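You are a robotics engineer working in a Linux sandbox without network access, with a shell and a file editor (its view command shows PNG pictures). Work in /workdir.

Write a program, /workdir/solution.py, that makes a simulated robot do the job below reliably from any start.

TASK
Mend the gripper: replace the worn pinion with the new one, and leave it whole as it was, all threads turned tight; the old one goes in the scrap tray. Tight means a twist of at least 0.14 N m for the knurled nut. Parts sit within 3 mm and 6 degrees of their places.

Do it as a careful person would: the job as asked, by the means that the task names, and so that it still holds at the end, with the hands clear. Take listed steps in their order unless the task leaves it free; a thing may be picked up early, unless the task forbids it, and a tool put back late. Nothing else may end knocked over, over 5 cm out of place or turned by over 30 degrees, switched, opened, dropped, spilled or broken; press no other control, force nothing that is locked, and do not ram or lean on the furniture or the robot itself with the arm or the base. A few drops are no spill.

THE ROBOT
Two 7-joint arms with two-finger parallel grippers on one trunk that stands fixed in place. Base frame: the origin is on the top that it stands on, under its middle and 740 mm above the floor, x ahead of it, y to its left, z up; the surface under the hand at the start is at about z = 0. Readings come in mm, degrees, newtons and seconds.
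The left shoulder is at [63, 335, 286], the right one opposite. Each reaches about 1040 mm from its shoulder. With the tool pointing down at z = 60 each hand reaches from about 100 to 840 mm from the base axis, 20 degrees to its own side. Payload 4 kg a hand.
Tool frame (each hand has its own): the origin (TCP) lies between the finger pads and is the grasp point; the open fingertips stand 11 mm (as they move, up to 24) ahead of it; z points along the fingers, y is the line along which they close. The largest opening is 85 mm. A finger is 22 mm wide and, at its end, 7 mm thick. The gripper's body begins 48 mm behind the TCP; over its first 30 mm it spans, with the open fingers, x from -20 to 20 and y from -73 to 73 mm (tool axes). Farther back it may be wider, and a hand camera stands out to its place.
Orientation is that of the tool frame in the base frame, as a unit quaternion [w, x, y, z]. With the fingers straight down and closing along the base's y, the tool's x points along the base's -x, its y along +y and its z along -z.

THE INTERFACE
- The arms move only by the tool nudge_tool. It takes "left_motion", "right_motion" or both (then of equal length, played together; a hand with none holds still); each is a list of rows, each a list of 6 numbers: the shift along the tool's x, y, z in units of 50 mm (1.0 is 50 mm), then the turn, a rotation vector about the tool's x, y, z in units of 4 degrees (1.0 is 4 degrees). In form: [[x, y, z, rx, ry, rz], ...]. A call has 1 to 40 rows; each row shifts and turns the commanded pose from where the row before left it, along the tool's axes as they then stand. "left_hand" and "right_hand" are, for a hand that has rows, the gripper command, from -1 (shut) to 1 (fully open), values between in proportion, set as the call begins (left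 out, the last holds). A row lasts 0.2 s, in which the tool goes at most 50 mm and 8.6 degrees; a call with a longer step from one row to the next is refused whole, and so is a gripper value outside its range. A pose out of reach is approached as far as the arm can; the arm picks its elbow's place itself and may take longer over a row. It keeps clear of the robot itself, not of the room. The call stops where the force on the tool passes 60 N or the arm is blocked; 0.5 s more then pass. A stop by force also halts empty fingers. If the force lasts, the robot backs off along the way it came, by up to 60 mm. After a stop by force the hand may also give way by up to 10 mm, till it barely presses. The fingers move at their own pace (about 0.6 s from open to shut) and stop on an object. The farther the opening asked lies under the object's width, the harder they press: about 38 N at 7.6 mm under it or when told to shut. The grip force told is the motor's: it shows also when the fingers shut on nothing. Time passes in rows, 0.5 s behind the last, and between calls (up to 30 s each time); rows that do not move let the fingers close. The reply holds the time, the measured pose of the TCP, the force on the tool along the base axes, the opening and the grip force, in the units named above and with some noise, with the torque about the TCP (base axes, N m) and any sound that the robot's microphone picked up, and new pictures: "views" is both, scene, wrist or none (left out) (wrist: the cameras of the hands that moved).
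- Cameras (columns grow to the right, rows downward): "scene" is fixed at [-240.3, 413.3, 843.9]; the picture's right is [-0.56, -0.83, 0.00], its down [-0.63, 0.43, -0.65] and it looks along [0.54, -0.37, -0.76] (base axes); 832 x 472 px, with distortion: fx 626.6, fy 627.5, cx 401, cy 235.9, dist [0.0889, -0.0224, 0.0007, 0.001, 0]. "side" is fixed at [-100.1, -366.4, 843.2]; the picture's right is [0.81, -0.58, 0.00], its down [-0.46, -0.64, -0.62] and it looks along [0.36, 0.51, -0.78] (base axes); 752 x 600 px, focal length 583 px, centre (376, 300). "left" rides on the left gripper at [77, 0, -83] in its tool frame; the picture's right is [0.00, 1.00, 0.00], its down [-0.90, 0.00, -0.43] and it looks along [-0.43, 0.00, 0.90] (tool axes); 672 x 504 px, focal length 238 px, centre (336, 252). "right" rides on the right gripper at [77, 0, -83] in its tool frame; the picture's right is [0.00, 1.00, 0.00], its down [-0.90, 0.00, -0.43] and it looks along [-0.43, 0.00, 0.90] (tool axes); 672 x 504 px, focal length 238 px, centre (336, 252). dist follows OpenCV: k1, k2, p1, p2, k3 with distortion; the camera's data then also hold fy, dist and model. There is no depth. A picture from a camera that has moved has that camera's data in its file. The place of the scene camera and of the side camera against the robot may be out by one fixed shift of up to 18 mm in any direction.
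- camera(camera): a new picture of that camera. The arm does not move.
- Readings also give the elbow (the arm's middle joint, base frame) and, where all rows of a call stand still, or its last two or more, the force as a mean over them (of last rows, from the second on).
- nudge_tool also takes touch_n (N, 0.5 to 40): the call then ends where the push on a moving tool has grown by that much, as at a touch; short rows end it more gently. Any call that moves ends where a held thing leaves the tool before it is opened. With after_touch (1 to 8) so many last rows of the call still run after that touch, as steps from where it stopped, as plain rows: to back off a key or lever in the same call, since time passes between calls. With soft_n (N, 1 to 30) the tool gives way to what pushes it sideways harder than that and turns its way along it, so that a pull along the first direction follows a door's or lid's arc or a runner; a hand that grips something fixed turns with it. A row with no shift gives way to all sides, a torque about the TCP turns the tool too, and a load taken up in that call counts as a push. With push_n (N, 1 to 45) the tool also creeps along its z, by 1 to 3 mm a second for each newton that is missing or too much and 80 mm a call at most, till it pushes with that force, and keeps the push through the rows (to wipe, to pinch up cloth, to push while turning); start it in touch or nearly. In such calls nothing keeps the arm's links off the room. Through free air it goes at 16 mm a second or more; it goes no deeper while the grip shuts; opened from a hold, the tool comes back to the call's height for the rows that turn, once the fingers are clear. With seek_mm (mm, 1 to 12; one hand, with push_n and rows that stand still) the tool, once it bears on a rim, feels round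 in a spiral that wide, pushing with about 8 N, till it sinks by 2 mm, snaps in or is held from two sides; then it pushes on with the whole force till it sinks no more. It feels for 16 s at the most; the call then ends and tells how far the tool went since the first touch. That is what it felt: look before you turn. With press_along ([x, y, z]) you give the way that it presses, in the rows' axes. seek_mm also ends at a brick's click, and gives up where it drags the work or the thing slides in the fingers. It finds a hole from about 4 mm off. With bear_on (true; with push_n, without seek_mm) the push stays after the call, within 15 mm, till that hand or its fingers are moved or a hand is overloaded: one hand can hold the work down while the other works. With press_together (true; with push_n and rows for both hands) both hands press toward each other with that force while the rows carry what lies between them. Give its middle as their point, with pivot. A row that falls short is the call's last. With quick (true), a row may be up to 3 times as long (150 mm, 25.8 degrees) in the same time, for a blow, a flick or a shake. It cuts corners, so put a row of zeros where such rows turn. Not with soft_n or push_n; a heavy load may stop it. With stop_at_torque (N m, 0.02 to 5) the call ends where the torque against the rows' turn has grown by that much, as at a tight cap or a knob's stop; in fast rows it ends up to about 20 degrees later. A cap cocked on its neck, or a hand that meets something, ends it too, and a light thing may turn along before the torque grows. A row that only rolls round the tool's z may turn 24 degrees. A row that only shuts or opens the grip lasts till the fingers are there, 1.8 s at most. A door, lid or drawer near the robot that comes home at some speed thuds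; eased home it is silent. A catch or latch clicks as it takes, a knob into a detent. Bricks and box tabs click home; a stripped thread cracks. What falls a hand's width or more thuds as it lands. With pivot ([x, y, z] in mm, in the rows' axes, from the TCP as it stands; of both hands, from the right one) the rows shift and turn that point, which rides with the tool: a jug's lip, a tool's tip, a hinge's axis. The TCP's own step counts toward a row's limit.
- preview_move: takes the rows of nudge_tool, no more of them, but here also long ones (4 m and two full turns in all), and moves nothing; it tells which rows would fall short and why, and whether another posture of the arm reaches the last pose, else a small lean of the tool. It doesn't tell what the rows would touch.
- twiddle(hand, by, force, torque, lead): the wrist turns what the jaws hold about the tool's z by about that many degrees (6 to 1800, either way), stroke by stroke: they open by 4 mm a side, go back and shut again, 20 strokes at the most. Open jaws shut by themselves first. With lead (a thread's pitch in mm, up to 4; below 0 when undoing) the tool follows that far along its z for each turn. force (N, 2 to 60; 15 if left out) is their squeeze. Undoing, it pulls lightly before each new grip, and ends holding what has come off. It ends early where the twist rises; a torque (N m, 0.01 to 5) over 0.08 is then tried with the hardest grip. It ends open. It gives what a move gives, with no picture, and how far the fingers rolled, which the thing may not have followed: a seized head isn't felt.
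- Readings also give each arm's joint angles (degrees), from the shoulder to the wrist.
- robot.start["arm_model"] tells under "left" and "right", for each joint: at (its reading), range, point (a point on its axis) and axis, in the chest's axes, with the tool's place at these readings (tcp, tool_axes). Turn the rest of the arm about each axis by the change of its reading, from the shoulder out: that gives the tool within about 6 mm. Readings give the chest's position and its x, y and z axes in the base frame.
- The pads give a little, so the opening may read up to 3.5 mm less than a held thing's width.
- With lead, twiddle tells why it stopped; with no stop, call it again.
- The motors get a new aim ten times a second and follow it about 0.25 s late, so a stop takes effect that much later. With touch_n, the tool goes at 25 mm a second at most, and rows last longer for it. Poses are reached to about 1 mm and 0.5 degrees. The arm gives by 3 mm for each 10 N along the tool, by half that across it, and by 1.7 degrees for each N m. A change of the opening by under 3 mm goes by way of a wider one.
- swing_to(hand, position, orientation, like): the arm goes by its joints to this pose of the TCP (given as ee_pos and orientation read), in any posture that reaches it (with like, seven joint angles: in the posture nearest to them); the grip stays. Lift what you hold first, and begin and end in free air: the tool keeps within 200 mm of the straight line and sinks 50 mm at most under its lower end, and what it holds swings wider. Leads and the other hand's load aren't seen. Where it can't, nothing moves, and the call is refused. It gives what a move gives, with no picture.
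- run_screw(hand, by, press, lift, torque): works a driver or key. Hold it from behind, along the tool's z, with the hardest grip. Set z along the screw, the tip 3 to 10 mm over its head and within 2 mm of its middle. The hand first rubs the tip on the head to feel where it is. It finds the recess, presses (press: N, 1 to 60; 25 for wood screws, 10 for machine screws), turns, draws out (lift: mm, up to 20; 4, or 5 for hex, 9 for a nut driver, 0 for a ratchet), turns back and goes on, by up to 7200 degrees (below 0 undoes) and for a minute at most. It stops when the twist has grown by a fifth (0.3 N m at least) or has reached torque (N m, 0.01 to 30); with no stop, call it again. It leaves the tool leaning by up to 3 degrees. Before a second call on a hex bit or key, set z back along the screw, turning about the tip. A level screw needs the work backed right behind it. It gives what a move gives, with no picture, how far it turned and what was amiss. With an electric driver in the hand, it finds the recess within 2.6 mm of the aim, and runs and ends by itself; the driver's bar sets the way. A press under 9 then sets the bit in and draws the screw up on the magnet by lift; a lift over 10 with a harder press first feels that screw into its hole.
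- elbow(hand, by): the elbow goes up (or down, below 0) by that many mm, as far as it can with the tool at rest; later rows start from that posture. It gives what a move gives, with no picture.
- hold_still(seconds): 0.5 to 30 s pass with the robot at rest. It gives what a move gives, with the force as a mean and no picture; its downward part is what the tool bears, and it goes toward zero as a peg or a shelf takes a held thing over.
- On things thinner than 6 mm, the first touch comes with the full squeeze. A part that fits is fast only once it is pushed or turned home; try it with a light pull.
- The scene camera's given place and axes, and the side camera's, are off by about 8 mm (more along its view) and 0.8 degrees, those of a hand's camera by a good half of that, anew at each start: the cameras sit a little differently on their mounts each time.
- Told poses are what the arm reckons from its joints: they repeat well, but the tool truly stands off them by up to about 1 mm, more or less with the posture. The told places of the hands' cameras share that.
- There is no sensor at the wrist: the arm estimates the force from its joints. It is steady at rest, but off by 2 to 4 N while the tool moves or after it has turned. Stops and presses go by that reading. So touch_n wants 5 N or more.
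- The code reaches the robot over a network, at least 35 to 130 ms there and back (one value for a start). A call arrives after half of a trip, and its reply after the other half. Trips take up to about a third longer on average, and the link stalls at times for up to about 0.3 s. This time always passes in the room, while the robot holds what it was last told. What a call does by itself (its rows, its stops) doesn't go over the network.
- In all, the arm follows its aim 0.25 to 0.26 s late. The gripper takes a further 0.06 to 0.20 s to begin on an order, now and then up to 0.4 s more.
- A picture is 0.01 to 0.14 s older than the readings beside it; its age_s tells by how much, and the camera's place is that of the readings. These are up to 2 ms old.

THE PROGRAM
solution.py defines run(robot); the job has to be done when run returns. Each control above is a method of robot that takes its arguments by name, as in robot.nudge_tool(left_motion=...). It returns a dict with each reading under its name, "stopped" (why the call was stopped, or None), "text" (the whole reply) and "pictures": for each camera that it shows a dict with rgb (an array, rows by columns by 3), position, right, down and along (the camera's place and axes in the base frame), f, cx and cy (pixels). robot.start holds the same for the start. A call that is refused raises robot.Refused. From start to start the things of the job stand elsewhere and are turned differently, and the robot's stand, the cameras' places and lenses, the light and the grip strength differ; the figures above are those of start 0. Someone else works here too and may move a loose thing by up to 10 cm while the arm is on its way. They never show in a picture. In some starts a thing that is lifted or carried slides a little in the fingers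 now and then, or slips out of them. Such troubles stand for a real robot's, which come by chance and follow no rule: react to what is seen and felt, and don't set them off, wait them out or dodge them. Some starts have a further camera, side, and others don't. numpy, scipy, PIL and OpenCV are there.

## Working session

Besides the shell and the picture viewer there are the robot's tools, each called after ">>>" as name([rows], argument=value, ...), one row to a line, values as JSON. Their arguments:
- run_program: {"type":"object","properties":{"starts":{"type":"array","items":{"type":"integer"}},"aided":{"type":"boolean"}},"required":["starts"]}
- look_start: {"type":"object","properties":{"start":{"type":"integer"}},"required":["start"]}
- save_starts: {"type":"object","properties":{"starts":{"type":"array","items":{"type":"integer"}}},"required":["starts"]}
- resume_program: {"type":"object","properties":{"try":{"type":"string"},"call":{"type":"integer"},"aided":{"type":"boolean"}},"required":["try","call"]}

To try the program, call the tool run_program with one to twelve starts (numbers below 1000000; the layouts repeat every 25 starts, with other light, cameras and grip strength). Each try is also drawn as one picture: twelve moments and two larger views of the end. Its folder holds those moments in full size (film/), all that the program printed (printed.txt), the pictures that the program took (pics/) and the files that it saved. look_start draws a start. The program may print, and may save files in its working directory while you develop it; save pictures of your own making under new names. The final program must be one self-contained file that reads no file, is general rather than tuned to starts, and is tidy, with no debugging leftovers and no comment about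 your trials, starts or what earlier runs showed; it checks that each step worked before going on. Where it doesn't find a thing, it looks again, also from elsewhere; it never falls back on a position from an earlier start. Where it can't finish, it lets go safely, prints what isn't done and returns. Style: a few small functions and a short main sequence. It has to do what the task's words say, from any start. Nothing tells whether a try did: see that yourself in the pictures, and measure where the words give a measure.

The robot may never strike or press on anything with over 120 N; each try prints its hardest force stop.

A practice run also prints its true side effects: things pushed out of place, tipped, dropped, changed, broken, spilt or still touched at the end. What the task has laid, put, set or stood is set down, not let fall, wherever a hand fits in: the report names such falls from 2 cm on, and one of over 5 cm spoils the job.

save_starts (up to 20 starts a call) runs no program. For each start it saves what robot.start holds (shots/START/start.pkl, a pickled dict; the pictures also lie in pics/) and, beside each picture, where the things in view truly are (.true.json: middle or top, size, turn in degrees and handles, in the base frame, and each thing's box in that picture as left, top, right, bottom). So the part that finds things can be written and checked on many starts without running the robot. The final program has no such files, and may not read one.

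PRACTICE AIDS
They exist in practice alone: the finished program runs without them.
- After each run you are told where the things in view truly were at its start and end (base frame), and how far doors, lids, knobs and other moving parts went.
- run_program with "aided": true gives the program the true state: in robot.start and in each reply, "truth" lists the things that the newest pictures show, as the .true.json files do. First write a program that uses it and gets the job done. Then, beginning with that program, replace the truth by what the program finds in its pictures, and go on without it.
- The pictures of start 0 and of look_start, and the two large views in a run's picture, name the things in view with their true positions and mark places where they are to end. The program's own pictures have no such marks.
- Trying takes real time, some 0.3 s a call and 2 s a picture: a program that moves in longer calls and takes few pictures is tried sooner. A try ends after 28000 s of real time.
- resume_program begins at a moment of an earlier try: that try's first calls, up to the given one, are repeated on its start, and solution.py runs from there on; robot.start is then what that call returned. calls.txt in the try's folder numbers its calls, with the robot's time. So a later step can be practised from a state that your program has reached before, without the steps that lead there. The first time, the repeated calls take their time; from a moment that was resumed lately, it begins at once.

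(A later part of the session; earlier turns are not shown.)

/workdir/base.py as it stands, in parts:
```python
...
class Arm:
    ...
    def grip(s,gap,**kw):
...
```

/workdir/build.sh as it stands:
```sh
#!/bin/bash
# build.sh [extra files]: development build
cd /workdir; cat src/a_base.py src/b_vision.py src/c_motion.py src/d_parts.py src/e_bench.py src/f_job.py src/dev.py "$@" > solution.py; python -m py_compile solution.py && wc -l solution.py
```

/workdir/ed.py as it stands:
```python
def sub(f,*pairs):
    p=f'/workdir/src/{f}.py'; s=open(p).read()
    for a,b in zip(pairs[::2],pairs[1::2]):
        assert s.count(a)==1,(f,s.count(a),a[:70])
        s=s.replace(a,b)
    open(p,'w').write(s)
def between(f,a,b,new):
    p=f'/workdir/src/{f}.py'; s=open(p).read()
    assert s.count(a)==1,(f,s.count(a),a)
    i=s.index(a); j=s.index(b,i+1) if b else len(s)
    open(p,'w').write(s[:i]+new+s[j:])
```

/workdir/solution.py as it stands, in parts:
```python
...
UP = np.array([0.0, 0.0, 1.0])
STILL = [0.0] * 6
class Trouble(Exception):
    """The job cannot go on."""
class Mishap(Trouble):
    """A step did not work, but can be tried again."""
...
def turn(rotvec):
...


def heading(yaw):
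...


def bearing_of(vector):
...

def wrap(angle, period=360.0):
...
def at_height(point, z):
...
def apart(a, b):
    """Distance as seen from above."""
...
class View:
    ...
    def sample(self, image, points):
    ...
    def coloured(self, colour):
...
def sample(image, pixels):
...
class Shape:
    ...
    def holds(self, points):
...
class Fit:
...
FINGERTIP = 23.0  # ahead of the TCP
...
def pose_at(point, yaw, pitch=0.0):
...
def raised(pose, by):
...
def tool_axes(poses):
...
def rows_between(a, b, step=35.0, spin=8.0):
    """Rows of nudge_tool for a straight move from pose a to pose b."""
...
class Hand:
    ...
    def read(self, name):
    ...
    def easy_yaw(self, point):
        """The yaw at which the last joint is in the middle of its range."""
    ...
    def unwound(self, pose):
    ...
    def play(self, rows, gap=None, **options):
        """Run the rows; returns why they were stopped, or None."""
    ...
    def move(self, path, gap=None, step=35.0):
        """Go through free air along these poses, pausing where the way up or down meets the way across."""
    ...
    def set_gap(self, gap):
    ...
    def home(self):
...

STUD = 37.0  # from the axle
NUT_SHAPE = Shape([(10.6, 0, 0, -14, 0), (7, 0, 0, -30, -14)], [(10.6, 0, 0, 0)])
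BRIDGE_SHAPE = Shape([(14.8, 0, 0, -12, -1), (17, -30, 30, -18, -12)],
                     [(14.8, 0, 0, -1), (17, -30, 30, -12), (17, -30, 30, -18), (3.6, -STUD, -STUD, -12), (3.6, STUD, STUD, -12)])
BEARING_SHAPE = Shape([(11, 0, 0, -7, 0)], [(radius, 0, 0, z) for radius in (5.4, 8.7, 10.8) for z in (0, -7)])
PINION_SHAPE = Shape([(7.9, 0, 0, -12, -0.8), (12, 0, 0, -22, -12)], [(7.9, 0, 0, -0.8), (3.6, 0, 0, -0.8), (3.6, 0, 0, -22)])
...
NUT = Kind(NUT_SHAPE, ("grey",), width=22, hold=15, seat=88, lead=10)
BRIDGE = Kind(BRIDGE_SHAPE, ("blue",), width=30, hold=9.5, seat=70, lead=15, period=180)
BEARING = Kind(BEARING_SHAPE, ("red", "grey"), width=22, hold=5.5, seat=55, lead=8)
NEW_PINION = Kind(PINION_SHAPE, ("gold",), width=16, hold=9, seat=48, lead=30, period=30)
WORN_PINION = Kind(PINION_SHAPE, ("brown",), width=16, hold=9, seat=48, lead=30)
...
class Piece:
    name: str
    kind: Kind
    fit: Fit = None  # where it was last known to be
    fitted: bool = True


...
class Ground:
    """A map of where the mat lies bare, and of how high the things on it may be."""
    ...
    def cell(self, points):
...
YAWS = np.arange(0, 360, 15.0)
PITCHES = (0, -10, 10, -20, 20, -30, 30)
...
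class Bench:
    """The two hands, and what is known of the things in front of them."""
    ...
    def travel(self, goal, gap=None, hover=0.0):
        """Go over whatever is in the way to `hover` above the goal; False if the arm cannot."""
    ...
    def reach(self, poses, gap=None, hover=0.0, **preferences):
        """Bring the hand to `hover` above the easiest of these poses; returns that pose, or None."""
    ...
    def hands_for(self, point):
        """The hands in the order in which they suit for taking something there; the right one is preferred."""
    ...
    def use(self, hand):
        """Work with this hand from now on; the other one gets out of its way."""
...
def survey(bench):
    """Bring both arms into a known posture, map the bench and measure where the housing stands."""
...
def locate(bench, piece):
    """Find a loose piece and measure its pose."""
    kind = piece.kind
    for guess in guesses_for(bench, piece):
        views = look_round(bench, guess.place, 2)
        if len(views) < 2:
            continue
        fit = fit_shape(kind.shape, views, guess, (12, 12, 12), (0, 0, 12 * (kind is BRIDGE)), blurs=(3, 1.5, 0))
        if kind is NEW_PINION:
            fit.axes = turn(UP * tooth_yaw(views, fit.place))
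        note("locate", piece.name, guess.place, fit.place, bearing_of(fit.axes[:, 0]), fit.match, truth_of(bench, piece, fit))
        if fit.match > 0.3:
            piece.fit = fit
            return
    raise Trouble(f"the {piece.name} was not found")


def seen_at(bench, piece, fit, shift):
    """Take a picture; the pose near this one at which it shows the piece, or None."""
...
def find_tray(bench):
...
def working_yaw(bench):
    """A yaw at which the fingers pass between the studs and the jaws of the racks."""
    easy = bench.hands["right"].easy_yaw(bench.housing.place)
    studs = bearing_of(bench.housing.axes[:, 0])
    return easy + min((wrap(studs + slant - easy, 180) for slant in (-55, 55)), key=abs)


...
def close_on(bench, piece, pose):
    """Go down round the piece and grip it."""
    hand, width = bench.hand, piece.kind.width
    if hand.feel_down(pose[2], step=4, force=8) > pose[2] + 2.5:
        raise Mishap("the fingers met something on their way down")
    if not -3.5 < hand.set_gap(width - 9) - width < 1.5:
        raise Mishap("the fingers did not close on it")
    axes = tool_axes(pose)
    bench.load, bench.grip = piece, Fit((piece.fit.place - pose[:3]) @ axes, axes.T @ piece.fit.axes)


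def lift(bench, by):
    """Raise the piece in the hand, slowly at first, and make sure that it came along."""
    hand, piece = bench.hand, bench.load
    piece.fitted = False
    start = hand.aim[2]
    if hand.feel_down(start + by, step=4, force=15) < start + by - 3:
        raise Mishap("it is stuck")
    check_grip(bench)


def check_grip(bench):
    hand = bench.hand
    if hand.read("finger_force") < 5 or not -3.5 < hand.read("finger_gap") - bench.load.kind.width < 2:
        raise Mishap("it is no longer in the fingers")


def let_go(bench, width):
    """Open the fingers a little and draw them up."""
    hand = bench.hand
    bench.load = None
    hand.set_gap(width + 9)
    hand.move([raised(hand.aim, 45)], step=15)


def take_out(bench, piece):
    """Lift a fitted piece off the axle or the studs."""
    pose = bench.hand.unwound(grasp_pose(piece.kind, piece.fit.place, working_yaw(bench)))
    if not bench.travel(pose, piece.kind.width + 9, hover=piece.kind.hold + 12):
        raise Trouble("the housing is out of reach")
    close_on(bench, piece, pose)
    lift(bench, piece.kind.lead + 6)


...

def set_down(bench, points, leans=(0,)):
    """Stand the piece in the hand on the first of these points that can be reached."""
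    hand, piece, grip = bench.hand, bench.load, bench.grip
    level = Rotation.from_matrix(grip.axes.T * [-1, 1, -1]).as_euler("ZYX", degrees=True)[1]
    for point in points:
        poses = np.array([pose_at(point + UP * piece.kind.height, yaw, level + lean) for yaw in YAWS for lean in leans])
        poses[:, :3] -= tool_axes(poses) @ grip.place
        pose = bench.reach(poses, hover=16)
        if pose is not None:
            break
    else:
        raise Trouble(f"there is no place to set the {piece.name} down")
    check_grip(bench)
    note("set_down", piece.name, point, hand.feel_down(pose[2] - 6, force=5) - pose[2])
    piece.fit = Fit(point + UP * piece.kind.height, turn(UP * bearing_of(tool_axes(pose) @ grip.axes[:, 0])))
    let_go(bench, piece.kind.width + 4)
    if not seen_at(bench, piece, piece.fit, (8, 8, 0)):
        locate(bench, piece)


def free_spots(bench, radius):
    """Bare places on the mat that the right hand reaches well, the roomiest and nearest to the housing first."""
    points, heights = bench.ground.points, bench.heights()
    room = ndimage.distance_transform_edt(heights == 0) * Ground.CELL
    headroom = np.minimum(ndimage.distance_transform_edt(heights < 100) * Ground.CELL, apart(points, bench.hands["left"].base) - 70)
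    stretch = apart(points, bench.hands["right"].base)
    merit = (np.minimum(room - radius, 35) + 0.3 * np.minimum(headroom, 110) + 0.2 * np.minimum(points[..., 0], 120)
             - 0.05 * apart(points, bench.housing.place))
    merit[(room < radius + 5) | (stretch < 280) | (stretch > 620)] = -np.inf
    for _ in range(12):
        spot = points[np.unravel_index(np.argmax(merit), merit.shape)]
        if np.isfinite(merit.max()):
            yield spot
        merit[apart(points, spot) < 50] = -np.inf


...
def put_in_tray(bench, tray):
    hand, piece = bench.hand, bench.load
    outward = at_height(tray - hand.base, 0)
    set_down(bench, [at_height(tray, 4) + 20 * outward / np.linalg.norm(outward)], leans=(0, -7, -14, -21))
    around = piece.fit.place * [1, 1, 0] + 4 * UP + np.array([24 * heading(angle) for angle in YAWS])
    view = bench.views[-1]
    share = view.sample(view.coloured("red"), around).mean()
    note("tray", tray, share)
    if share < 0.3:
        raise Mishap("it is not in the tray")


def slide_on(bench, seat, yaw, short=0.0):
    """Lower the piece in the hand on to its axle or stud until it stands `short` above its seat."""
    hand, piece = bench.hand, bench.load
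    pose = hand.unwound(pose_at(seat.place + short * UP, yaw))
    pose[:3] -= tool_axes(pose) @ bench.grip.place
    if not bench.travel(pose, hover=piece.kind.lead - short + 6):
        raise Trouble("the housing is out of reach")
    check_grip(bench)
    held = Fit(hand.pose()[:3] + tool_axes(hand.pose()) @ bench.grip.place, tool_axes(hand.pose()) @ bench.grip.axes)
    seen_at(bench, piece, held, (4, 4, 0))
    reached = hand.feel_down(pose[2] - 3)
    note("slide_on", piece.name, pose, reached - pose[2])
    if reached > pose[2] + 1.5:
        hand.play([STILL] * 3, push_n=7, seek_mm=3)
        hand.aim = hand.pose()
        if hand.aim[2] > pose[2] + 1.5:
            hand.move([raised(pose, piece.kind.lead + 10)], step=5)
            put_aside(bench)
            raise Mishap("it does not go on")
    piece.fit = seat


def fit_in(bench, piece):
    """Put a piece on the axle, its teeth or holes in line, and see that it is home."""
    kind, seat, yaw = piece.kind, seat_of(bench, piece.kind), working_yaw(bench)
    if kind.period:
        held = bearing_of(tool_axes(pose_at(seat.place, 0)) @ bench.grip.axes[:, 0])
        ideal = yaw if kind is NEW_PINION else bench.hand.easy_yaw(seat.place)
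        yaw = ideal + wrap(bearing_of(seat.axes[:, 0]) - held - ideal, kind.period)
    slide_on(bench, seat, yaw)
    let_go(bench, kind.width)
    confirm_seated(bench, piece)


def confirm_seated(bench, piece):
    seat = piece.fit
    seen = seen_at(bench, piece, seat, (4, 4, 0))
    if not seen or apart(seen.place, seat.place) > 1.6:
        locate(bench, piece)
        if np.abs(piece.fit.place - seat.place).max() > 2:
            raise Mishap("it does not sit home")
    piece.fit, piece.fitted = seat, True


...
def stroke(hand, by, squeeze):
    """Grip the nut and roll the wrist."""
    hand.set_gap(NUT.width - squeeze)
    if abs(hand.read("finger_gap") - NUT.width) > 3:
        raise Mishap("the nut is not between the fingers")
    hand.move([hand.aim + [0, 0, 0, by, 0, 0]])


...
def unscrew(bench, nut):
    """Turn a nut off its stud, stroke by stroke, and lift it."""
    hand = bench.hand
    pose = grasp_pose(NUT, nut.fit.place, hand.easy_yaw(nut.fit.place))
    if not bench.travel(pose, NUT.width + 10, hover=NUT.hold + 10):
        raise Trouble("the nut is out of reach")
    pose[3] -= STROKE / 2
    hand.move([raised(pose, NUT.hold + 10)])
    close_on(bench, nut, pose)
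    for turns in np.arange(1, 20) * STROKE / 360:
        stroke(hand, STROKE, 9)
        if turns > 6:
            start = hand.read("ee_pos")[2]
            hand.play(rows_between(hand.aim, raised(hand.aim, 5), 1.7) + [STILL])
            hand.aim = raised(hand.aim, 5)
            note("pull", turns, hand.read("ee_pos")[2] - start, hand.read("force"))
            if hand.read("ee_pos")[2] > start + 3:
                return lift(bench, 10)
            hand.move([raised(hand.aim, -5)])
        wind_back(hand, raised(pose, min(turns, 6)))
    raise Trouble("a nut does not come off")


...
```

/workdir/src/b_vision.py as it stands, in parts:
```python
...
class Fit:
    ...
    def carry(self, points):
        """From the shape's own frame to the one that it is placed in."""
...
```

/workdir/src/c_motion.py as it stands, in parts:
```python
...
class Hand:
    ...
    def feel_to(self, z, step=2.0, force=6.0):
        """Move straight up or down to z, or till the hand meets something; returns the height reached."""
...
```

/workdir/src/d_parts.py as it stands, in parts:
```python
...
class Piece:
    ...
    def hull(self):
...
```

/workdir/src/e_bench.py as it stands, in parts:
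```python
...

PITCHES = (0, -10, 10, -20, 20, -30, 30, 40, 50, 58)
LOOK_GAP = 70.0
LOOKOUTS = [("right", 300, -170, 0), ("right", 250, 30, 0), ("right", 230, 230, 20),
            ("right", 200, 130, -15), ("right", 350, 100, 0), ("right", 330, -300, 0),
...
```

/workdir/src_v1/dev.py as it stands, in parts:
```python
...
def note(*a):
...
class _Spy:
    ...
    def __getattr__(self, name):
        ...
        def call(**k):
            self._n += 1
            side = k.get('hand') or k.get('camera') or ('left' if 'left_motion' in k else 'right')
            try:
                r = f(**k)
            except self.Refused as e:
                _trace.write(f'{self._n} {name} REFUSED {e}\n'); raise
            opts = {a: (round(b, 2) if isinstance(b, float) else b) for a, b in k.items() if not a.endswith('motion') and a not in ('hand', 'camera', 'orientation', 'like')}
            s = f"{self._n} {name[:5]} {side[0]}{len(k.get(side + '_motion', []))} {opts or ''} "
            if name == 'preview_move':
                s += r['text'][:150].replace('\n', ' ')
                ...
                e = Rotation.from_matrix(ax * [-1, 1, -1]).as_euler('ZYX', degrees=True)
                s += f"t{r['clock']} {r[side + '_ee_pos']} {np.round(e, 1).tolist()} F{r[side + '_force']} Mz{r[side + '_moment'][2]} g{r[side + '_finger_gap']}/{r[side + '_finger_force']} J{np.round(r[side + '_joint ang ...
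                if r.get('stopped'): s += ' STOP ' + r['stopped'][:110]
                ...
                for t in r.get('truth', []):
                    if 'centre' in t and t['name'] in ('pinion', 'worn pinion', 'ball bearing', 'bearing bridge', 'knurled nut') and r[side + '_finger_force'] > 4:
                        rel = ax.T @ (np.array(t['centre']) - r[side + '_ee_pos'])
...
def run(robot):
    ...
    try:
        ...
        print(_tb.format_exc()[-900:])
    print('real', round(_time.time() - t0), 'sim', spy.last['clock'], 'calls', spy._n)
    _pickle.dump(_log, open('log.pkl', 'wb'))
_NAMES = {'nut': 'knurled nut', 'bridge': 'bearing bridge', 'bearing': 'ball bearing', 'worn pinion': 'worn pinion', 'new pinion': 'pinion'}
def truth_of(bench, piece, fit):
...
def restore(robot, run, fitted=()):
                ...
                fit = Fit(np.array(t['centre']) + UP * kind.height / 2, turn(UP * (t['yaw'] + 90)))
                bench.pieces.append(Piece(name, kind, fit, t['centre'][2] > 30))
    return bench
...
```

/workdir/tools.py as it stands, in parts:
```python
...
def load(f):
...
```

```bash
cd /workdir; cat > src/f_job.py <<'E'

# ---------------------------------------------------------------- taking and setting down

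def seat_of(bench, piece):
    return Fit(bench.housing.carry(np.array([piece.stud * STUD, 0, piece.kind.seat])), bench.housing.axes)


def is_mounted(bench, piece):
    """Whether the piece stands on its axle or stud, home or not."""
    seat = seat_of(bench, piece).place
    return piece.fit.tilt < 10 and apart(piece.fit.place, seat) < 3 and piece.fit.place[2] > seat[2] - 3


def working_yaw(bench):
    """A yaw at which the fingers pass between the studs and the jaws of the racks."""
    easy = bench.hands["right"].easy_yaw(bench.housing.place)
    return easy + min((wrap(bench.housing.yaw + slant - easy, 180) for slant in (-55, 55)), key=abs)


def square_grasp(kind, place, yaw):
    return pose_at(place + UP * (FINGERTIP - kind.hold), yaw)


def upright_pitch(axis):
    """The pitch of the hand at which this direction of the tool frame points up."""
    return np.degrees(np.arctan2(axis[0], -axis[2]))


def grasps(piece):
    """Poses, with their costs, that take a loose piece as deeply as its shape and what it lies on allow."""
    kind, fit, axis = piece.kind, piece.fit, piece.fit.axes[:, 2]
    yaws = YAWS
    if 10 < fit.tilt < 170:
        yaws = bearing_of(axis) + np.array([0, 180])
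    elif kind.period:
        yaws = [fit.yaw + slant + step for slant in (-55, 55) for step in np.arange(0, 360, kind.period)]
    tips = np.array([(x, side * (kind.width / 2 + out), 0) for x in range(-11, 12, 2) for side in (-1, 1) for out in (1, 7)])
    floor = piece.hull[:, 2].min() + 1.4
    for yaw, pitch in itertools.product(yaws, PITCHES):
        axes = tool_axes(pose_at(fit.place, yaw, pitch))
        depths = sorted(np.arange(kind.hold, 2, -1), key=lambda depth: depth * axis @ axes[:, 2])
        for depth, shift in itertools.product(depths, (0, -4, 4, -7, 7)):
            tip = fit.place - depth * axis + shift * axes[:, 0]
            points = tip + tips @ axes.T
            if points[:, 2].min() > floor and not kind.shape.holds((points - fit.place) @ fit.axes - 1.5 * UP).any():
                level = upright_pitch(axis @ axes)
                cost = kind.hold - depth + 0.3 * abs(level) + max(0, level - PITCH_RANGE[1], PITCH_RANGE[0] - level)
                yield pose_at(tip - FINGERTIP * axes[:, 2], yaw, pitch), cost
                break


def close_on(bench, piece, pose):
    """Go down round the piece and grip it."""
    hand, width = bench.hand, piece.kind.width
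    if hand.feel_to(pose[2], step=4, force=8) > pose[2] + 2.5:
        raise Mishap("the fingers met something on their way down")
    if not -3.5 < hand.set_gap(width - 9) - width < 1.5:
        raise Mishap("the fingers did not close on it")
    axes = tool_axes(pose)
    bench.grip = Fit((piece.fit.place - hand.read("ee_pos")) @ axes * [1, 0, 1], axes.T @ piece.fit.axes)


def is_held(bench):
    hand = bench.hand
    return bench.load and hand.read("finger_force") > 5 and -3.5 < hand.read("finger_gap") - bench.load.kind.width < 2


def check_grip(bench):
    if not is_held(bench):
        raise Mishap("it is no longer in the fingers")


def lift(bench, piece, by):
    """Raise the gripped piece slowly and make sure that it came along."""
    bench.load, piece.seated = piece, False
    goal = bench.hand.aim[2] + by
    if bench.hand.feel_to(goal, step=4, force=15) < goal - 3:
        bench.load = None
        raise Mishap("it is stuck")
    check_grip(bench)


def let_go(bench):
    """Open the fingers a little and draw them up."""
    hand, bench.load = bench.hand, None
    hand.set_gap(max(hand.read("finger_gap") + 10, 26))
    hand.move([raised(hand.aim, min(45, max(0, 330 - hand.aim[2])))], step=15)


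def take_out(bench, piece):
    """Lift a piece off the axle or the studs."""
    pose = bench.hand.unwound(square_grasp(piece.kind, piece.fit.place, working_yaw(bench)))
    if not bench.travel(pose, piece.kind.width + 9, hover=piece.kind.hold + 12):
        raise Trouble("the housing is out of reach")
    close_on(bench, piece, pose)
    lift(bench, piece, piece.kind.lead + 6)


def pick_up(bench, piece):
    options = list(grasps(piece))
    for hand in bench.hands_for(piece.middle) if options else ():
        bench.use(hand)
        poses, costs = zip(*options)
        pose = bench.reach(poses, piece.kind.width + 14, hover=26, costs=np.array(costs), target=piece)
        if pose is not None:
            close_on(bench, piece, pose)
            return lift(bench, piece, 20)
    raise Mishap("the hands cannot get at it")


def take(bench, piece):
    """Get a piece into the hand, off the housing or from wherever it lies."""
    if not piece.seated:
        locate(bench, piece)
    if is_mounted(bench, piece):
        bench.use(bench.hands["right"])
        (unscrew if piece.kind is NUT else take_out)(bench, piece)
    else:
        pick_up(bench, piece)


def take_squarely(bench, piece):
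    """Get a piece into the right hand, upright and from straight above; if need be, stand it somewhere better first."""
    for _ in range(4):
        take(bench, piece)
        if bench.hand.side == "right" and abs(bench.hand.aim[4]) < 3 and piece.fit.tilt < 1:
            return
        put_aside(bench)
    raise Mishap("it does not stand up")


def held_at(bench):
    pose = bench.hand.pose()
    return Fit(pose[:3] + tool_axes(pose) @ bench.grip.place, tool_axes(pose) @ bench.grip.axes)


def set_down(bench, points, leans=(0,)):
    """Stand the piece in the hand, as upright as the hand can turn it, on the first of these points that it reaches."""
    hand, piece = bench.hand, bench.load
    pitch = np.clip(upright_pitch(bench.grip.axes[:, 2]), *PITCH_RANGE)
    for point in points:
        poses = np.array([pose_at(point, yaw, pitch + lean) for yaw in YAWS for lean in leans])
        hulls = bench.grip.carry(piece.kind.shape.hull) @ tool_axes(poses).mT
        poses[:, :3] -= np.c_[hulls[..., :2].mean(axis=1), hulls[..., 2].min(axis=1)]
        pose = bench.reach(poses, hover=18)
        if pose is not None:
            break
    else:
        raise Mishap("there is no place to set it down")
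    check_grip(bench)
    reached = hand.feel_to(pose[2] - 6, force=5)
    note("set_down", piece.name, point, reached - pose[2])
    if reached > pose[2] + 9:
        bench.ground.bare[apart(bench.ground.points, point) < 20] = False
        raise Mishap("something is in the way")
    piece.fit = Fit(point + UP * piece.kind.height, turn(UP * held_at(bench).yaw))
    let_go(bench)
    if not seen_at(bench, piece, piece.fit, within=5):
        locate(bench, piece)


def free_spots(bench, radius):
    """Bare places on the mat that the right hand reaches well, the roomiest and nearest to the housing first."""
    points, heights = bench.ground.points, bench.heights()
    room = ndimage.distance_transform_edt(heights == 0) * Ground.CELL
    headroom = ndimage.distance_transform_edt(heights < 100) * Ground.CELL
    headroom = np.minimum(headroom, apart(points, bench.hands["left"].base) - 70)
    stretch = apart(points, bench.hands["right"].base)
    merit = (np.minimum(room - radius, 35) + 0.3 * np.minimum(headroom, 110) + 0.2 * np.minimum(points[..., 0], 120)
             - 0.05 * apart(points, bench.housing.place))
    merit[(room < radius + 5) | (stretch < 280) | (stretch > 620)] = -np.inf
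    for _ in range(20):
        spot = points[np.unravel_index(np.argmax(merit), merit.shape)]
        if np.isfinite(merit.max()):
            yield spot
        merit[apart(points, spot) < 50] = -np.inf


def put_aside(bench):
    set_down(bench, free_spots(bench, bench.load.kind.radius))


def free_hand(bench):
    """After a mishap: set down what the hand still holds, or keep in mind where it was lost, and draw back."""
    for _ in range(2):
        with contextlib.suppress(Mishap):
            if is_held(bench):
                return put_aside(bench)
    if is_held(bench):
        bench.hand.feel_to(FINGERTIP)
    if bench.load:
        lost, piece = held_at(bench), bench.load
        below = bench.heights(without=piece)[bench.ground.cell(lost.place)]
        z = piece.kind.height + 0.6 * below * (below > Ground.CLUTTER)
        piece.fit = Fit(at_height(lost.place, z), turn(UP * lost.yaw))
    let_go(bench)


# ---------------------------------------------------------------- fitting and screwing

def slide_on(bench, piece, yaw, short=0.0):
    """Lower the piece in the hand on to its axle or stud until it stands `short` above its seat."""
    hand, seat, hover = bench.hand, seat_of(bench, piece), piece.kind.lead - short + 6
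    pose = hand.unwound(pose_at(seat.place + short * UP, yaw))
    pose[:3] -= tool_axes(pose) @ bench.grip.place
    if not bench.travel(pose, hover=hover):
        raise Trouble("the housing is out of reach")
    check_grip(bench)
    note("in_hand", seen_at(bench, piece, held_at(bench), 3))
    hand.feel_to(pose[2] - 3)
    note("slide_on", piece.name, pose, hand.aim[2] - pose[2])
    if hand.aim[2] > pose[2] + 1.5:
        hand.play([STILL] * 3, push_n=7, seek_mm=3)
        hand.aim = hand.pose()
    for twist in (7, -7, 14) if piece.kind is NEW_PINION else ():
        if 6 < hand.aim[2] - pose[2] < 14:  # its teeth stand on those of the racks
            hand.move([raised(hand.aim, 3), raised(pose, 14) + [0, 0, 0, twist, 0, 0]])
            hand.feel_to(pose[2] - 3)
    check_grip(bench)
    if hand.aim[2] > pose[2] + 1.8:
        hand.move([raised(hand.aim, pose[2] + hover + 4 - hand.aim[2])], step=5)
        raise Mishap("it does not go on")
    piece.fit = seat


def confirm_seated(bench, piece):
    seat = seat_of(bench, piece)
    if not seen_at(bench, piece, seat, within=1.6):
        locate(bench, piece)
        if np.abs(piece.fit.place - seat.place).max() > 2.2 or piece.fit.tilt > 6:
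            raise Mishap("it does not sit home")
    piece.fit, piece.seated = seat, True


def stroke(hand, by, squeeze):
    """Grip the nut and roll the wrist."""
    if abs(hand.set_gap(NUT.width - squeeze) - NUT.width) > 3:
        raise Mishap("it is not between the fingers")
    hand.move([hand.aim + [0, 0, 0, by, 0, 0]])


def wind_back(hand, pose):
    hand.set_gap(NUT.width + 8)
    hand.move([hand.aim + [0, 0, 0, pose[3] - hand.aim[3], 0, 0], pose])


def comes_free(hand):
    """Pull a little at the gripped nut: the arm gives if the thread still holds."""
    start, aim = hand.read("ee_pos")[2], hand.aim
    hand.play(rows_between(aim, raised(aim, 5), 1.7) + [STILL])
    hand.aim = raised(aim, 5)
    note("pull", hand.read("ee_pos")[2] - start, hand.read("force"))
    if hand.read("ee_pos")[2] > start + 3:
        return True
    hand.move([aim])
    return False


def unscrew(bench, nut):
    """Turn a nut off its stud, stroke by stroke, and lift it."""
    hand, undone = bench.hand, np.clip(nut.fit.place[2] - NUT.seat, 0, THREAD)
    pose = square_grasp(NUT, nut.fit.place, hand.easy_yaw(nut.fit.place))
    if not bench.travel(pose, NUT.width + 10, hover=NUT.hold + 10):
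        raise Trouble("the housing is out of reach")
    pose[3] -= STROKE / 2
    hand.move([raised(pose, NUT.hold + 10)])
    close_on(bench, nut, pose)
    for turns in undone + np.arange(1, 16) * STROKE / 360:
        stroke(hand, STROKE, 9)
        if turns > THREAD and comes_free(hand):
            return lift(bench, nut, 10)
        wind_back(hand, raised(pose, min(turns, THREAD) - undone))
    raise Mishap("it does not come off")


def run_down(hand, seat):
    """Turn the nut that has been set on its stud down with a light grip, then tighten it."""
    start = square_grasp(NUT, seat.place + (THREAD - 0.3) * UP, hand.easy_yaw(seat.place) + STROKE / 2)
    hand.move([raised(start, -1.2) - [0, 0, 0, STROKE / 2, 0, 0]])
    stroke(hand, -STROKE / 2, 9)
    for turns in (np.arange(8) + 0.5) * STROKE / 360:
        wind_back(hand, raised(start, -turns))
        stroke(hand, -STROKE, 4)
    wind_back(hand, square_grasp(NUT, seat.place + UP, hand.easy_yaw(seat.place)))
    for _ in range(2):
        hand.reply = hand.robot.twiddle(hand=hand.side, by=900, lead=1.0, torque=TIGHTENING)
        hand.aim = hand.pose()
        if "torque" in (hand.reply["stopped"] or ""):
            return
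    raise Mishap("it does not come tight")


# ---------------------------------------------------------------- the job

def fetch(bench, piece):
    """Find the spare part, and bring it near if it is not well within the right hand's reach."""
    locate(bench, piece)
    if bench.hand.side == "left" or apart(piece.fit.place, bench.hands["right"].base) > 620:
        pick_up(bench, piece)
        put_aside(bench)


def take_off(bench, piece):
    """Park a piece on the mat, unless it has already come to lie there."""
    if not piece.seated:
        locate(bench, piece)
    if bench.heights(without=piece)[bench.ground.cell(piece.middle)] > 0:
        take(bench, piece)
        put_aside(bench)


def scrap(bench, piece):
    tray = find_tray(bench)
    take_squarely(bench, piece)
    outward = heading(bearing_of(tray - bench.hand.base))
    set_down(bench, [at_height(tray, 4) + 18 * outward], leans=(0, -7, -14, -21))
    around = at_height(piece.middle, 4) + 18 * np.array([heading(yaw) for yaw in YAWS])
    view = bench.views[-1]
    note("in_tray", [view.sample(view.coloured(colour), around).mean() for colour in ("mat", "red")])
    if view.sample(view.coloured("mat"), around).mean() > 0.15 or apart(piece.middle, tray) > 60:
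        raise Mishap("it is not in the tray")


def fit_in(bench, piece):
    """Put a piece on the axle, its teeth or holes in line, and see that it is home."""
    take_squarely(bench, piece)
    yaw = working_yaw(bench)
    if piece.kind.period:
        lead = held_at(bench).yaw - bench.hand.pose()[3]
        ideal = yaw if piece.kind is NEW_PINION else bench.hand.easy_yaw(bench.housing.place)
        yaw = ideal + wrap(bench.housing.yaw - lead - ideal, piece.kind.period)
    slide_on(bench, piece, yaw)
    let_go(bench)
    confirm_seated(bench, piece)


def screw_on(bench, nut):
    take_squarely(bench, nut)
    seat = seat_of(bench, nut)
    slide_on(bench, nut, bench.hand.easy_yaw(seat.place), short=THREAD - 0.3)
    bench.load = None
    run_down(bench.hand, seat)
    let_go(bench)
    confirm_seated(bench, nut)


def persist(bench, step, piece):
    """Do a step; after a mishap, look where the piece is now and begin the step again."""
    for _ in range(6):
        try:
            return step(bench, piece)
        except (Mishap, bench.robot.Refused) as mishap:
            print(f"The {piece.name}: {mishap}.")
            note("MISHAP", piece.name, mishap)
            piece.seated = False
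            free_hand(bench)
    raise Trouble(f"the {piece.name} gives trouble again and again")


def run(robot):
    bench = Bench(robot)
    nuts = [Piece("first nut", NUT, stud=-1), Piece("second nut", NUT, stud=1)]
    bridge, bearing = Piece("bridge", BRIDGE), Piece("bearing", BEARING)
    worn, new = Piece("worn pinion", WORN_PINION), Piece("new pinion", NEW_PINION)
    bench.pieces = [*nuts, bridge, bearing, worn, new]
    steps = [(fetch, new), *((take_off, piece) for piece in (*nuts, bridge, bearing)), (scrap, worn),
             *((fit_in, piece) for piece in (new, bearing, bridge)), *((screw_on, nut) for nut in nuts)]
    try:
        survey(bench)
        for piece in (*nuts, bridge, bearing, worn):
            piece.fit, piece.seated = seat_of(bench, piece), True
        while steps:
            persist(bench, *steps[0])
            steps.pop(0)
    except (Trouble, robot.Refused) as trouble:
        undone = ", ".join(f"{step.__name__.replace('_', ' ')} the {piece.name}" for step, piece in steps)
        print(f"Stopped, because {trouble}. Not done: {undone}.")
        with contextlib.suppress(Trouble, robot.Refused):
            free_hand(bench)
    with contextlib.suppress(Trouble, robot.Refused):
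        bench.travel(bench.hand.home())
E
python - <<'E'
from ed import *
sub('d_parts','''    fit: Fit = None  # where it was last known to be
''','''    stud: int = 0  # which stud it goes on; 0 for the axle
    fit: Fit = None  # where it was last known to be
''','''STUD = 37.0  # from the axle
''','''STUD = 37.0  # from the axle
THREAD = 6.0  # turns, of 1 mm each, from tight till a nut is free
STROKE = 220.0  # how far the wrist turns a nut with one grip
TIGHTENING = 0.27  # N m; 0.14 counts as tight
''')
sub('e_bench','''PITCHES = (0, -10, 10, -20, 20, -30, 30, 40, 50, 58)
''','''PITCHES = (0, -10, 10, -20, 20, -30, 30, 40, 50, 58)
PITCH_RANGE = (-32.0, 60.0)  # beyond it, the camera or the hand's body comes too near the mat
''','''            piece.fit = fit
            return
''','''            piece.fit = fit
            bottom = piece.hull[:, 2].min()
            fit.place[2] -= bottom if abs(bottom) < 2 else 0  # it lies on the mat
            return
''')
s=open('src/dev.py').read()
s=s.replace("_NAMES = {'nut': 'knurled nut',","_NAMES = {'first nut': 'knurled nut', 'second nut': 'knurled nut', 'nut': 'knurled nut',")
s=s.replace("bench.pieces.append(Piece(name, kind, fit, t['centre'][2] > 30))","bench.pieces.append(Piece(name, kind, (-1, 1)[len(bench.pieces) % 2] * (kind is NUT), fit, t['centre'][2] > 30))")
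s=s.replace("print('real', round(_time.time() - t0), 'sim', spy.last['clock'], 'calls', spy._n)","import resource; print('real', round(_time.time() - t0), 'sim', spy.last['clock'], 'calls', spy._n, 'MB', resource.getrusage(resource.RUSAGE_SELF).ru_maxrss // 1024)")
open('src/dev.py','w').write(s)
E
./build.sh; python -m pyflakes solution.py 2>/dev/null | head
```

```text
1273 solution.py
```

```bash
cd /workdir && ls && wc -l src/*.py && cat build.sh && cat src/a_base.py src/b_vision.py
```

```text
__pycache__
base.py
build.sh
e1.py
e2.py
e3.py
e4.py
e5.py
e6.py
e7.py
ed.py
m_motion.py
mk.sh
mont.py
pics
runs
shots
solution.py
src
src_v1
start0
summ.py
t_cal.py
t_dim.py
t_drop.py
t_fit.py
t_lib.py
tools.py
tr.sh
v
x_drop.py
x_survey.py
x_torque.py
   58 src/a_base.py
  179 src/b_vision.py
  144 src/c_motion.py
  143 src/d_parts.py
   81 src/dev.py
  287 src/e_bench.py
  381 src/f_job.py
 1273 total
#!/bin/bash
# build.sh [extra files]: development build
cd /workdir; cat src/a_base.py src/b_vision.py src/c_motion.py src/d_parts.py src/e_bench.py src/f_job.py src/dev.py "$@" > solution.py; python -m py_compile solution.py && wc -l solution.py
"""Mend the bench gripper: swap its worn pinion for the new one and screw it together again.

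Lengths are in mm and angles in degrees, in the robot's base frame.
"""
import contextlib
import functools
import itertools
import math
from dataclasses import dataclass

import cv2
import numpy as np
from scipy import ndimage, optimize
from scipy.spatial.transform import Rotation

UP = np.array([0.0, 0.0, 1.0])
STILL = [0.0] * 6
YAWS = np.arange(0, 360, 15.0)


class Trouble(Exception):
    """The job cannot go on."""


class Mishap(Trouble):
    """A step did not work, but can be tried again."""


# ---------------------------------------------------------------- geometry

def turn(rotvec):
    return Rotation.from_rotvec(rotvec, degrees=True).as_matrix()


def heading(yaw):
    return np.array([np.cos(np.radians(yaw)), np.sin(np.radians(yaw)), 0.0])


def bearing_of(vector):
    return np.degrees(np.arctan2(vector[1], vector[0]))


def angle_between(a, b):
    return np.degrees(np.arctan2(np.linalg.norm(np.cross(a, b), axis=-1), np.sum(a * b, axis=-1)))


def wrap(angle, period=360.0):
    return (angle + period / 2) % period - period / 2


def at_height(point, z):
    return np.array([point[0], point[1], z], float)


def apart(a, b):
    """Distance as seen from above."""
    return np.linalg.norm(np.asarray(a)[..., :2] - np.asarray(b)[..., :2], axis=-1)


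# ---------------------------------------------------------------- pictures

MAT_RGB = np.array([62.0, 98.0, 78.0])
COLOURS = {  # hue, its spread, range of saturation, least value
    "mat": (145, 40, (0.17, 0.7), 15),
    "blue": (216, 20, (0.55, 1.0), 30),
    "red": (5, 14, (0.4, 1.0), 50),
    "gold": (44, 16, (0.45, 1.0), 45),
    "brown": (25, 20, (0.35, 1.0), 15),
    "grey": (0, 180, (0.0, 0.17), 50),
}


def sample(image, pixels, interpolation=cv2.INTER_LINEAR):
    """The image's values at pixels that are given as complex numbers: column + row * 1j."""
    pixels = np.atleast_2d(pixels).astype(np.complex64)
    return cv2.remap(np.asarray(image, np.float32), pixels.real.copy(), pixels.imag.copy(), interpolation)


def blurred(image, sigma):
    return cv2.GaussianBlur(np.asarray(image, np.float32), (0, 0), sigma)


class View:
    """A hand camera's picture, its colours balanced on the green mat."""

    def __init__(self, picture, mount, gap):
        self.picture, self.mount = picture, mount
        self.rgb = picture["rgb"].astype(np.float32)
        rows, columns = np.indices(self.rgb.shape[:2])
        below, aside = rows - picture["cy"], abs(columns - picture["cx"]) - gap
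        self.own = (below > 190) | ((below > 15) & (aside > -15) & (aside < 35 + 1.6 * below))  # the hand itself
        mat = self.coloured("mat")
        if mat.mean() > 0.02:
            self.rgb *= np.float32(MAT_RGB / np.median(self.rgb[mat], axis=0))

    def camera(self):
        """Place and axes of the camera, corrected for how it sits on its mount."""
        told = np.column_stack([self.picture[name] for name in ("right", "down", "along")])
        return self.picture["position"] + told @ self.mount[:3], told @ turn(self.mount[3:])

    def project(self, points):
        place, axes = self.camera()
        x, y, depth = np.moveaxis((points - place) @ axes, -1, 0)
        return (x + 1j * y) * self.picture["f"] / np.maximum(depth, 1e-3) + self.picture["cx"] + 1j * self.picture["cy"]

    def scale_at(self, point):
        """Pixels to the millimetre."""
        return self.picture["f"] / np.linalg.norm(point - self.camera()[0])

    def sample(self, image, points):
        return sample(image, self.project(points))

    def coloured(self, colour):
        hue, saturation, value = cv2.split(cv2.cvtColor(blurred(self.rgb, 0.8), cv2.COLOR_RGB2HSV))
        middle, spread, (palest, richest), darkest = COLOURS[colour]
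        shade = (saturation >= palest) & (saturation <= richest) & (value > darkest)
        return (abs(wrap(hue - middle)) <= spread) & shade

    def things(self, colours):
        """Where anything but the hand shows one of these colours."""
        return np.any([self.coloured(colour) for colour in colours], axis=0) & ~self.own


class Edges:
    """The edges that a view shows round a point, as doubled directions of length near 1 where they are clear."""

    def __init__(self, view, point, radius, blurs):
        half = int(1.5 * radius * view.scale_at(point)) + 12
        self.view, self.corner = view, np.round(view.project(point)) - half * (1 + 1j)
        steps = np.arange(4 * half) / 2 + 0.25
        image = blurred(sample(np.log(view.rgb + 20), self.corner + steps + 1j * steps[:, None], cv2.INTER_CUBIC), 1.2)
        slope = cv2.Sobel(image, -1, 1, 0, scale=0.25) + 1j * cv2.Sobel(image, -1, 0, 1, scale=0.25)
        edges = (slope ** 2).sum(axis=2)
        edges /= cv2.dilate(abs(edges), np.ones((7, 7))) + 0.05 ** 2
        edges = np.dstack([edges.real, edges.imag])
        self.fields = {blur: blurred(edges, 2 * blur) * math.hypot(1, blur / 0.7) if blur else edges for blur in blurs}

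    def match(self, points, tangents, blur):
        """For each model point, how well the picture shows an edge along its tangent (-1 to 1)."""
        pixels = self.view.project(points)
        way = (self.view.project(points + 0.1 * tangents) - pixels) ** 2
        seen = sample(self.fields[blur], 2 * (pixels - self.corner) - (0.5 + 0.5j))
        return -(seen[..., 0] * way.real + seen[..., 1] * way.imag) / (abs(way) + 1e-12)


def blob_among(spots, views, colours, radius):
    """The spot that all views show best as a blob of these colours, or None."""
    strengths = []
    for view in views:
        mask, sigma = view.things(colours), radius * view.scale_at(spots.mean(axis=0))
        strengths.append(view.sample(blurred(mask, 0.5 * sigma) - blurred(mask, 1.5 * sigma), spots)[0])
    strength = np.mean(strengths, axis=0) + np.min(strengths, axis=0)
    note("blob", spots[strength.argmax()], strength.max())
    return spots[strength.argmax()] if strength.max() > 0.25 else None


# ---------------------------------------------------------------- shapes and their poses

@dataclass
class Fit:
    place: np.ndarray
    axes: np.ndarray
    match: float = 0.0  # share of the shape's edges that the pictures show

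    def carry(self, points):
        """From the shape's own frame to the one that it is placed in."""
        return self.place + points @ self.axes.T

    @property
    def tilt(self):
        return angle_between(self.axes[:, 2], UP)

    @property
    def yaw(self):
        return bearing_of(self.axes[:, 0])


def outline(radius, x0, x1, z):
    """Points and tangents round a circle that is drawn out from x0 to x1."""
    angles = np.linspace(0, 2 * np.pi, 4 * round(radius), endpoint=False) + 0.01
    points = [(radius * np.cos(a) + (x1 if np.cos(a) > 0 else x0), radius * np.sin(a), z) for a in angles]
    tangents = [(-np.sin(a), np.cos(a), 0) for a in angles]
    flanks = [(x, y, z) for x in np.arange(x0 + 1, x1, 2.0) for y in (-radius, radius)]
    return np.array(points + flanks), np.array(tangents + [(1, 0, 0)] * len(flanks))


class Shape:
    """A solid with its origin in the middle of its top face."""

    def __init__(self, prisms, rims):
        self.prisms = prisms  # radius, x from, x to, z from, z to
        self.rims = [outline(*rim) for rim in rims]  # the edges that pictures show well when it stands upright
        self.ends = [outline(r, x0, x1, z) for r, x0, x1, *heights in prisms for z in heights]
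        self.hull = np.vstack([points[::3] for points, _ in self.ends or self.rims])

    def holds(self, points):
        x, y, z = np.moveaxis(points, -1, 0)
        inside = np.zeros(x.shape, bool)
        for r, x0, x1, z0, z1 in self.prisms:
            inside |= (np.hypot(x - np.clip(x, x0, x1), y) < r - 0.1) & (z > z0 + 0.1) & (z < z1 - 0.1)
        return inside

    def edges(self, fit, eye):
        """Points and tangents, in the shape's own frame, of the edges that show from the eye in this pose."""
        eye, lines = (eye - fit.place) @ fit.axes, self.rims
        if fit.tilt > 30:
            aside = heading(bearing_of(eye) + 90)
            sides = np.array([side * r * aside + z * UP for r, x0, x1, z0, z1 in self.prisms if x0 == x1
                              for side in (-1, 1) for z in np.arange(z0 + 0.5, z1, 0.6)])
            lines = lines + self.ends + [(sides, np.tile(UP, (len(sides), 1)))]
        points, tangents = (np.vstack(part) for part in zip(*lines))
        rays = (eye - points) / np.linalg.norm(eye - points, axis=1, keepdims=True)
        shown = ~self.holds(points + rays * np.geomspace(1, 50, 16)[:, None, None]).any(axis=0)
        return points[shown], tangents[shown]


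def fit_shape(shape, views, guesses, shift, twist=(0, 0, 0), blurs=(1.5, 0), batches=6):
    """The pose near one of the guesses, within these shifts and twists, at which the shape's edges show best."""
    radius = np.linalg.norm(shape.hull, axis=1).max() + max(shift)
    pictures = [Edges(view, guesses[0].place, radius, blurs) for view in views]
    random, ranges = np.random.default_rng(0), np.array([*shift, *twist], float)

    def search(guess):
        edges = [shape.edges(guess, view.camera()[0]) for view in views]
        steps = random.uniform(-1, 1, (batches, 400, 6)) * ranges
        for blur, spread in zip(np.repeat(blurs, 3), np.geomspace(0.12, 0.012, 3 * len(blurs))):
            matches = np.concatenate([matches_at(guess, batch, edges, blur) for batch in steps])
            best = steps.reshape(-1, 6)[np.argsort(-matches)[:20]]
            steps = (np.repeat(best, 20, axis=0) + random.normal(0, spread, (400, 6)) * ranges)[None]
        return Fit(guess.place + best[0, :3], turn(best[0, 3:]) @ guess.axes, matches.max())

    def matches_at(guess, steps, edges, blur):
        places, axes = guess.place + steps[:, None, :3], (turn(steps[:, 3:]) @ guess.axes).mT
        return np.hstack([picture.match(places + points @ axes, tangents @ axes, blur)
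                          for picture, (points, tangents) in zip(pictures, edges)]).mean(axis=1)

    return max(map(search, guesses), key=lambda fit: fit.match)
```

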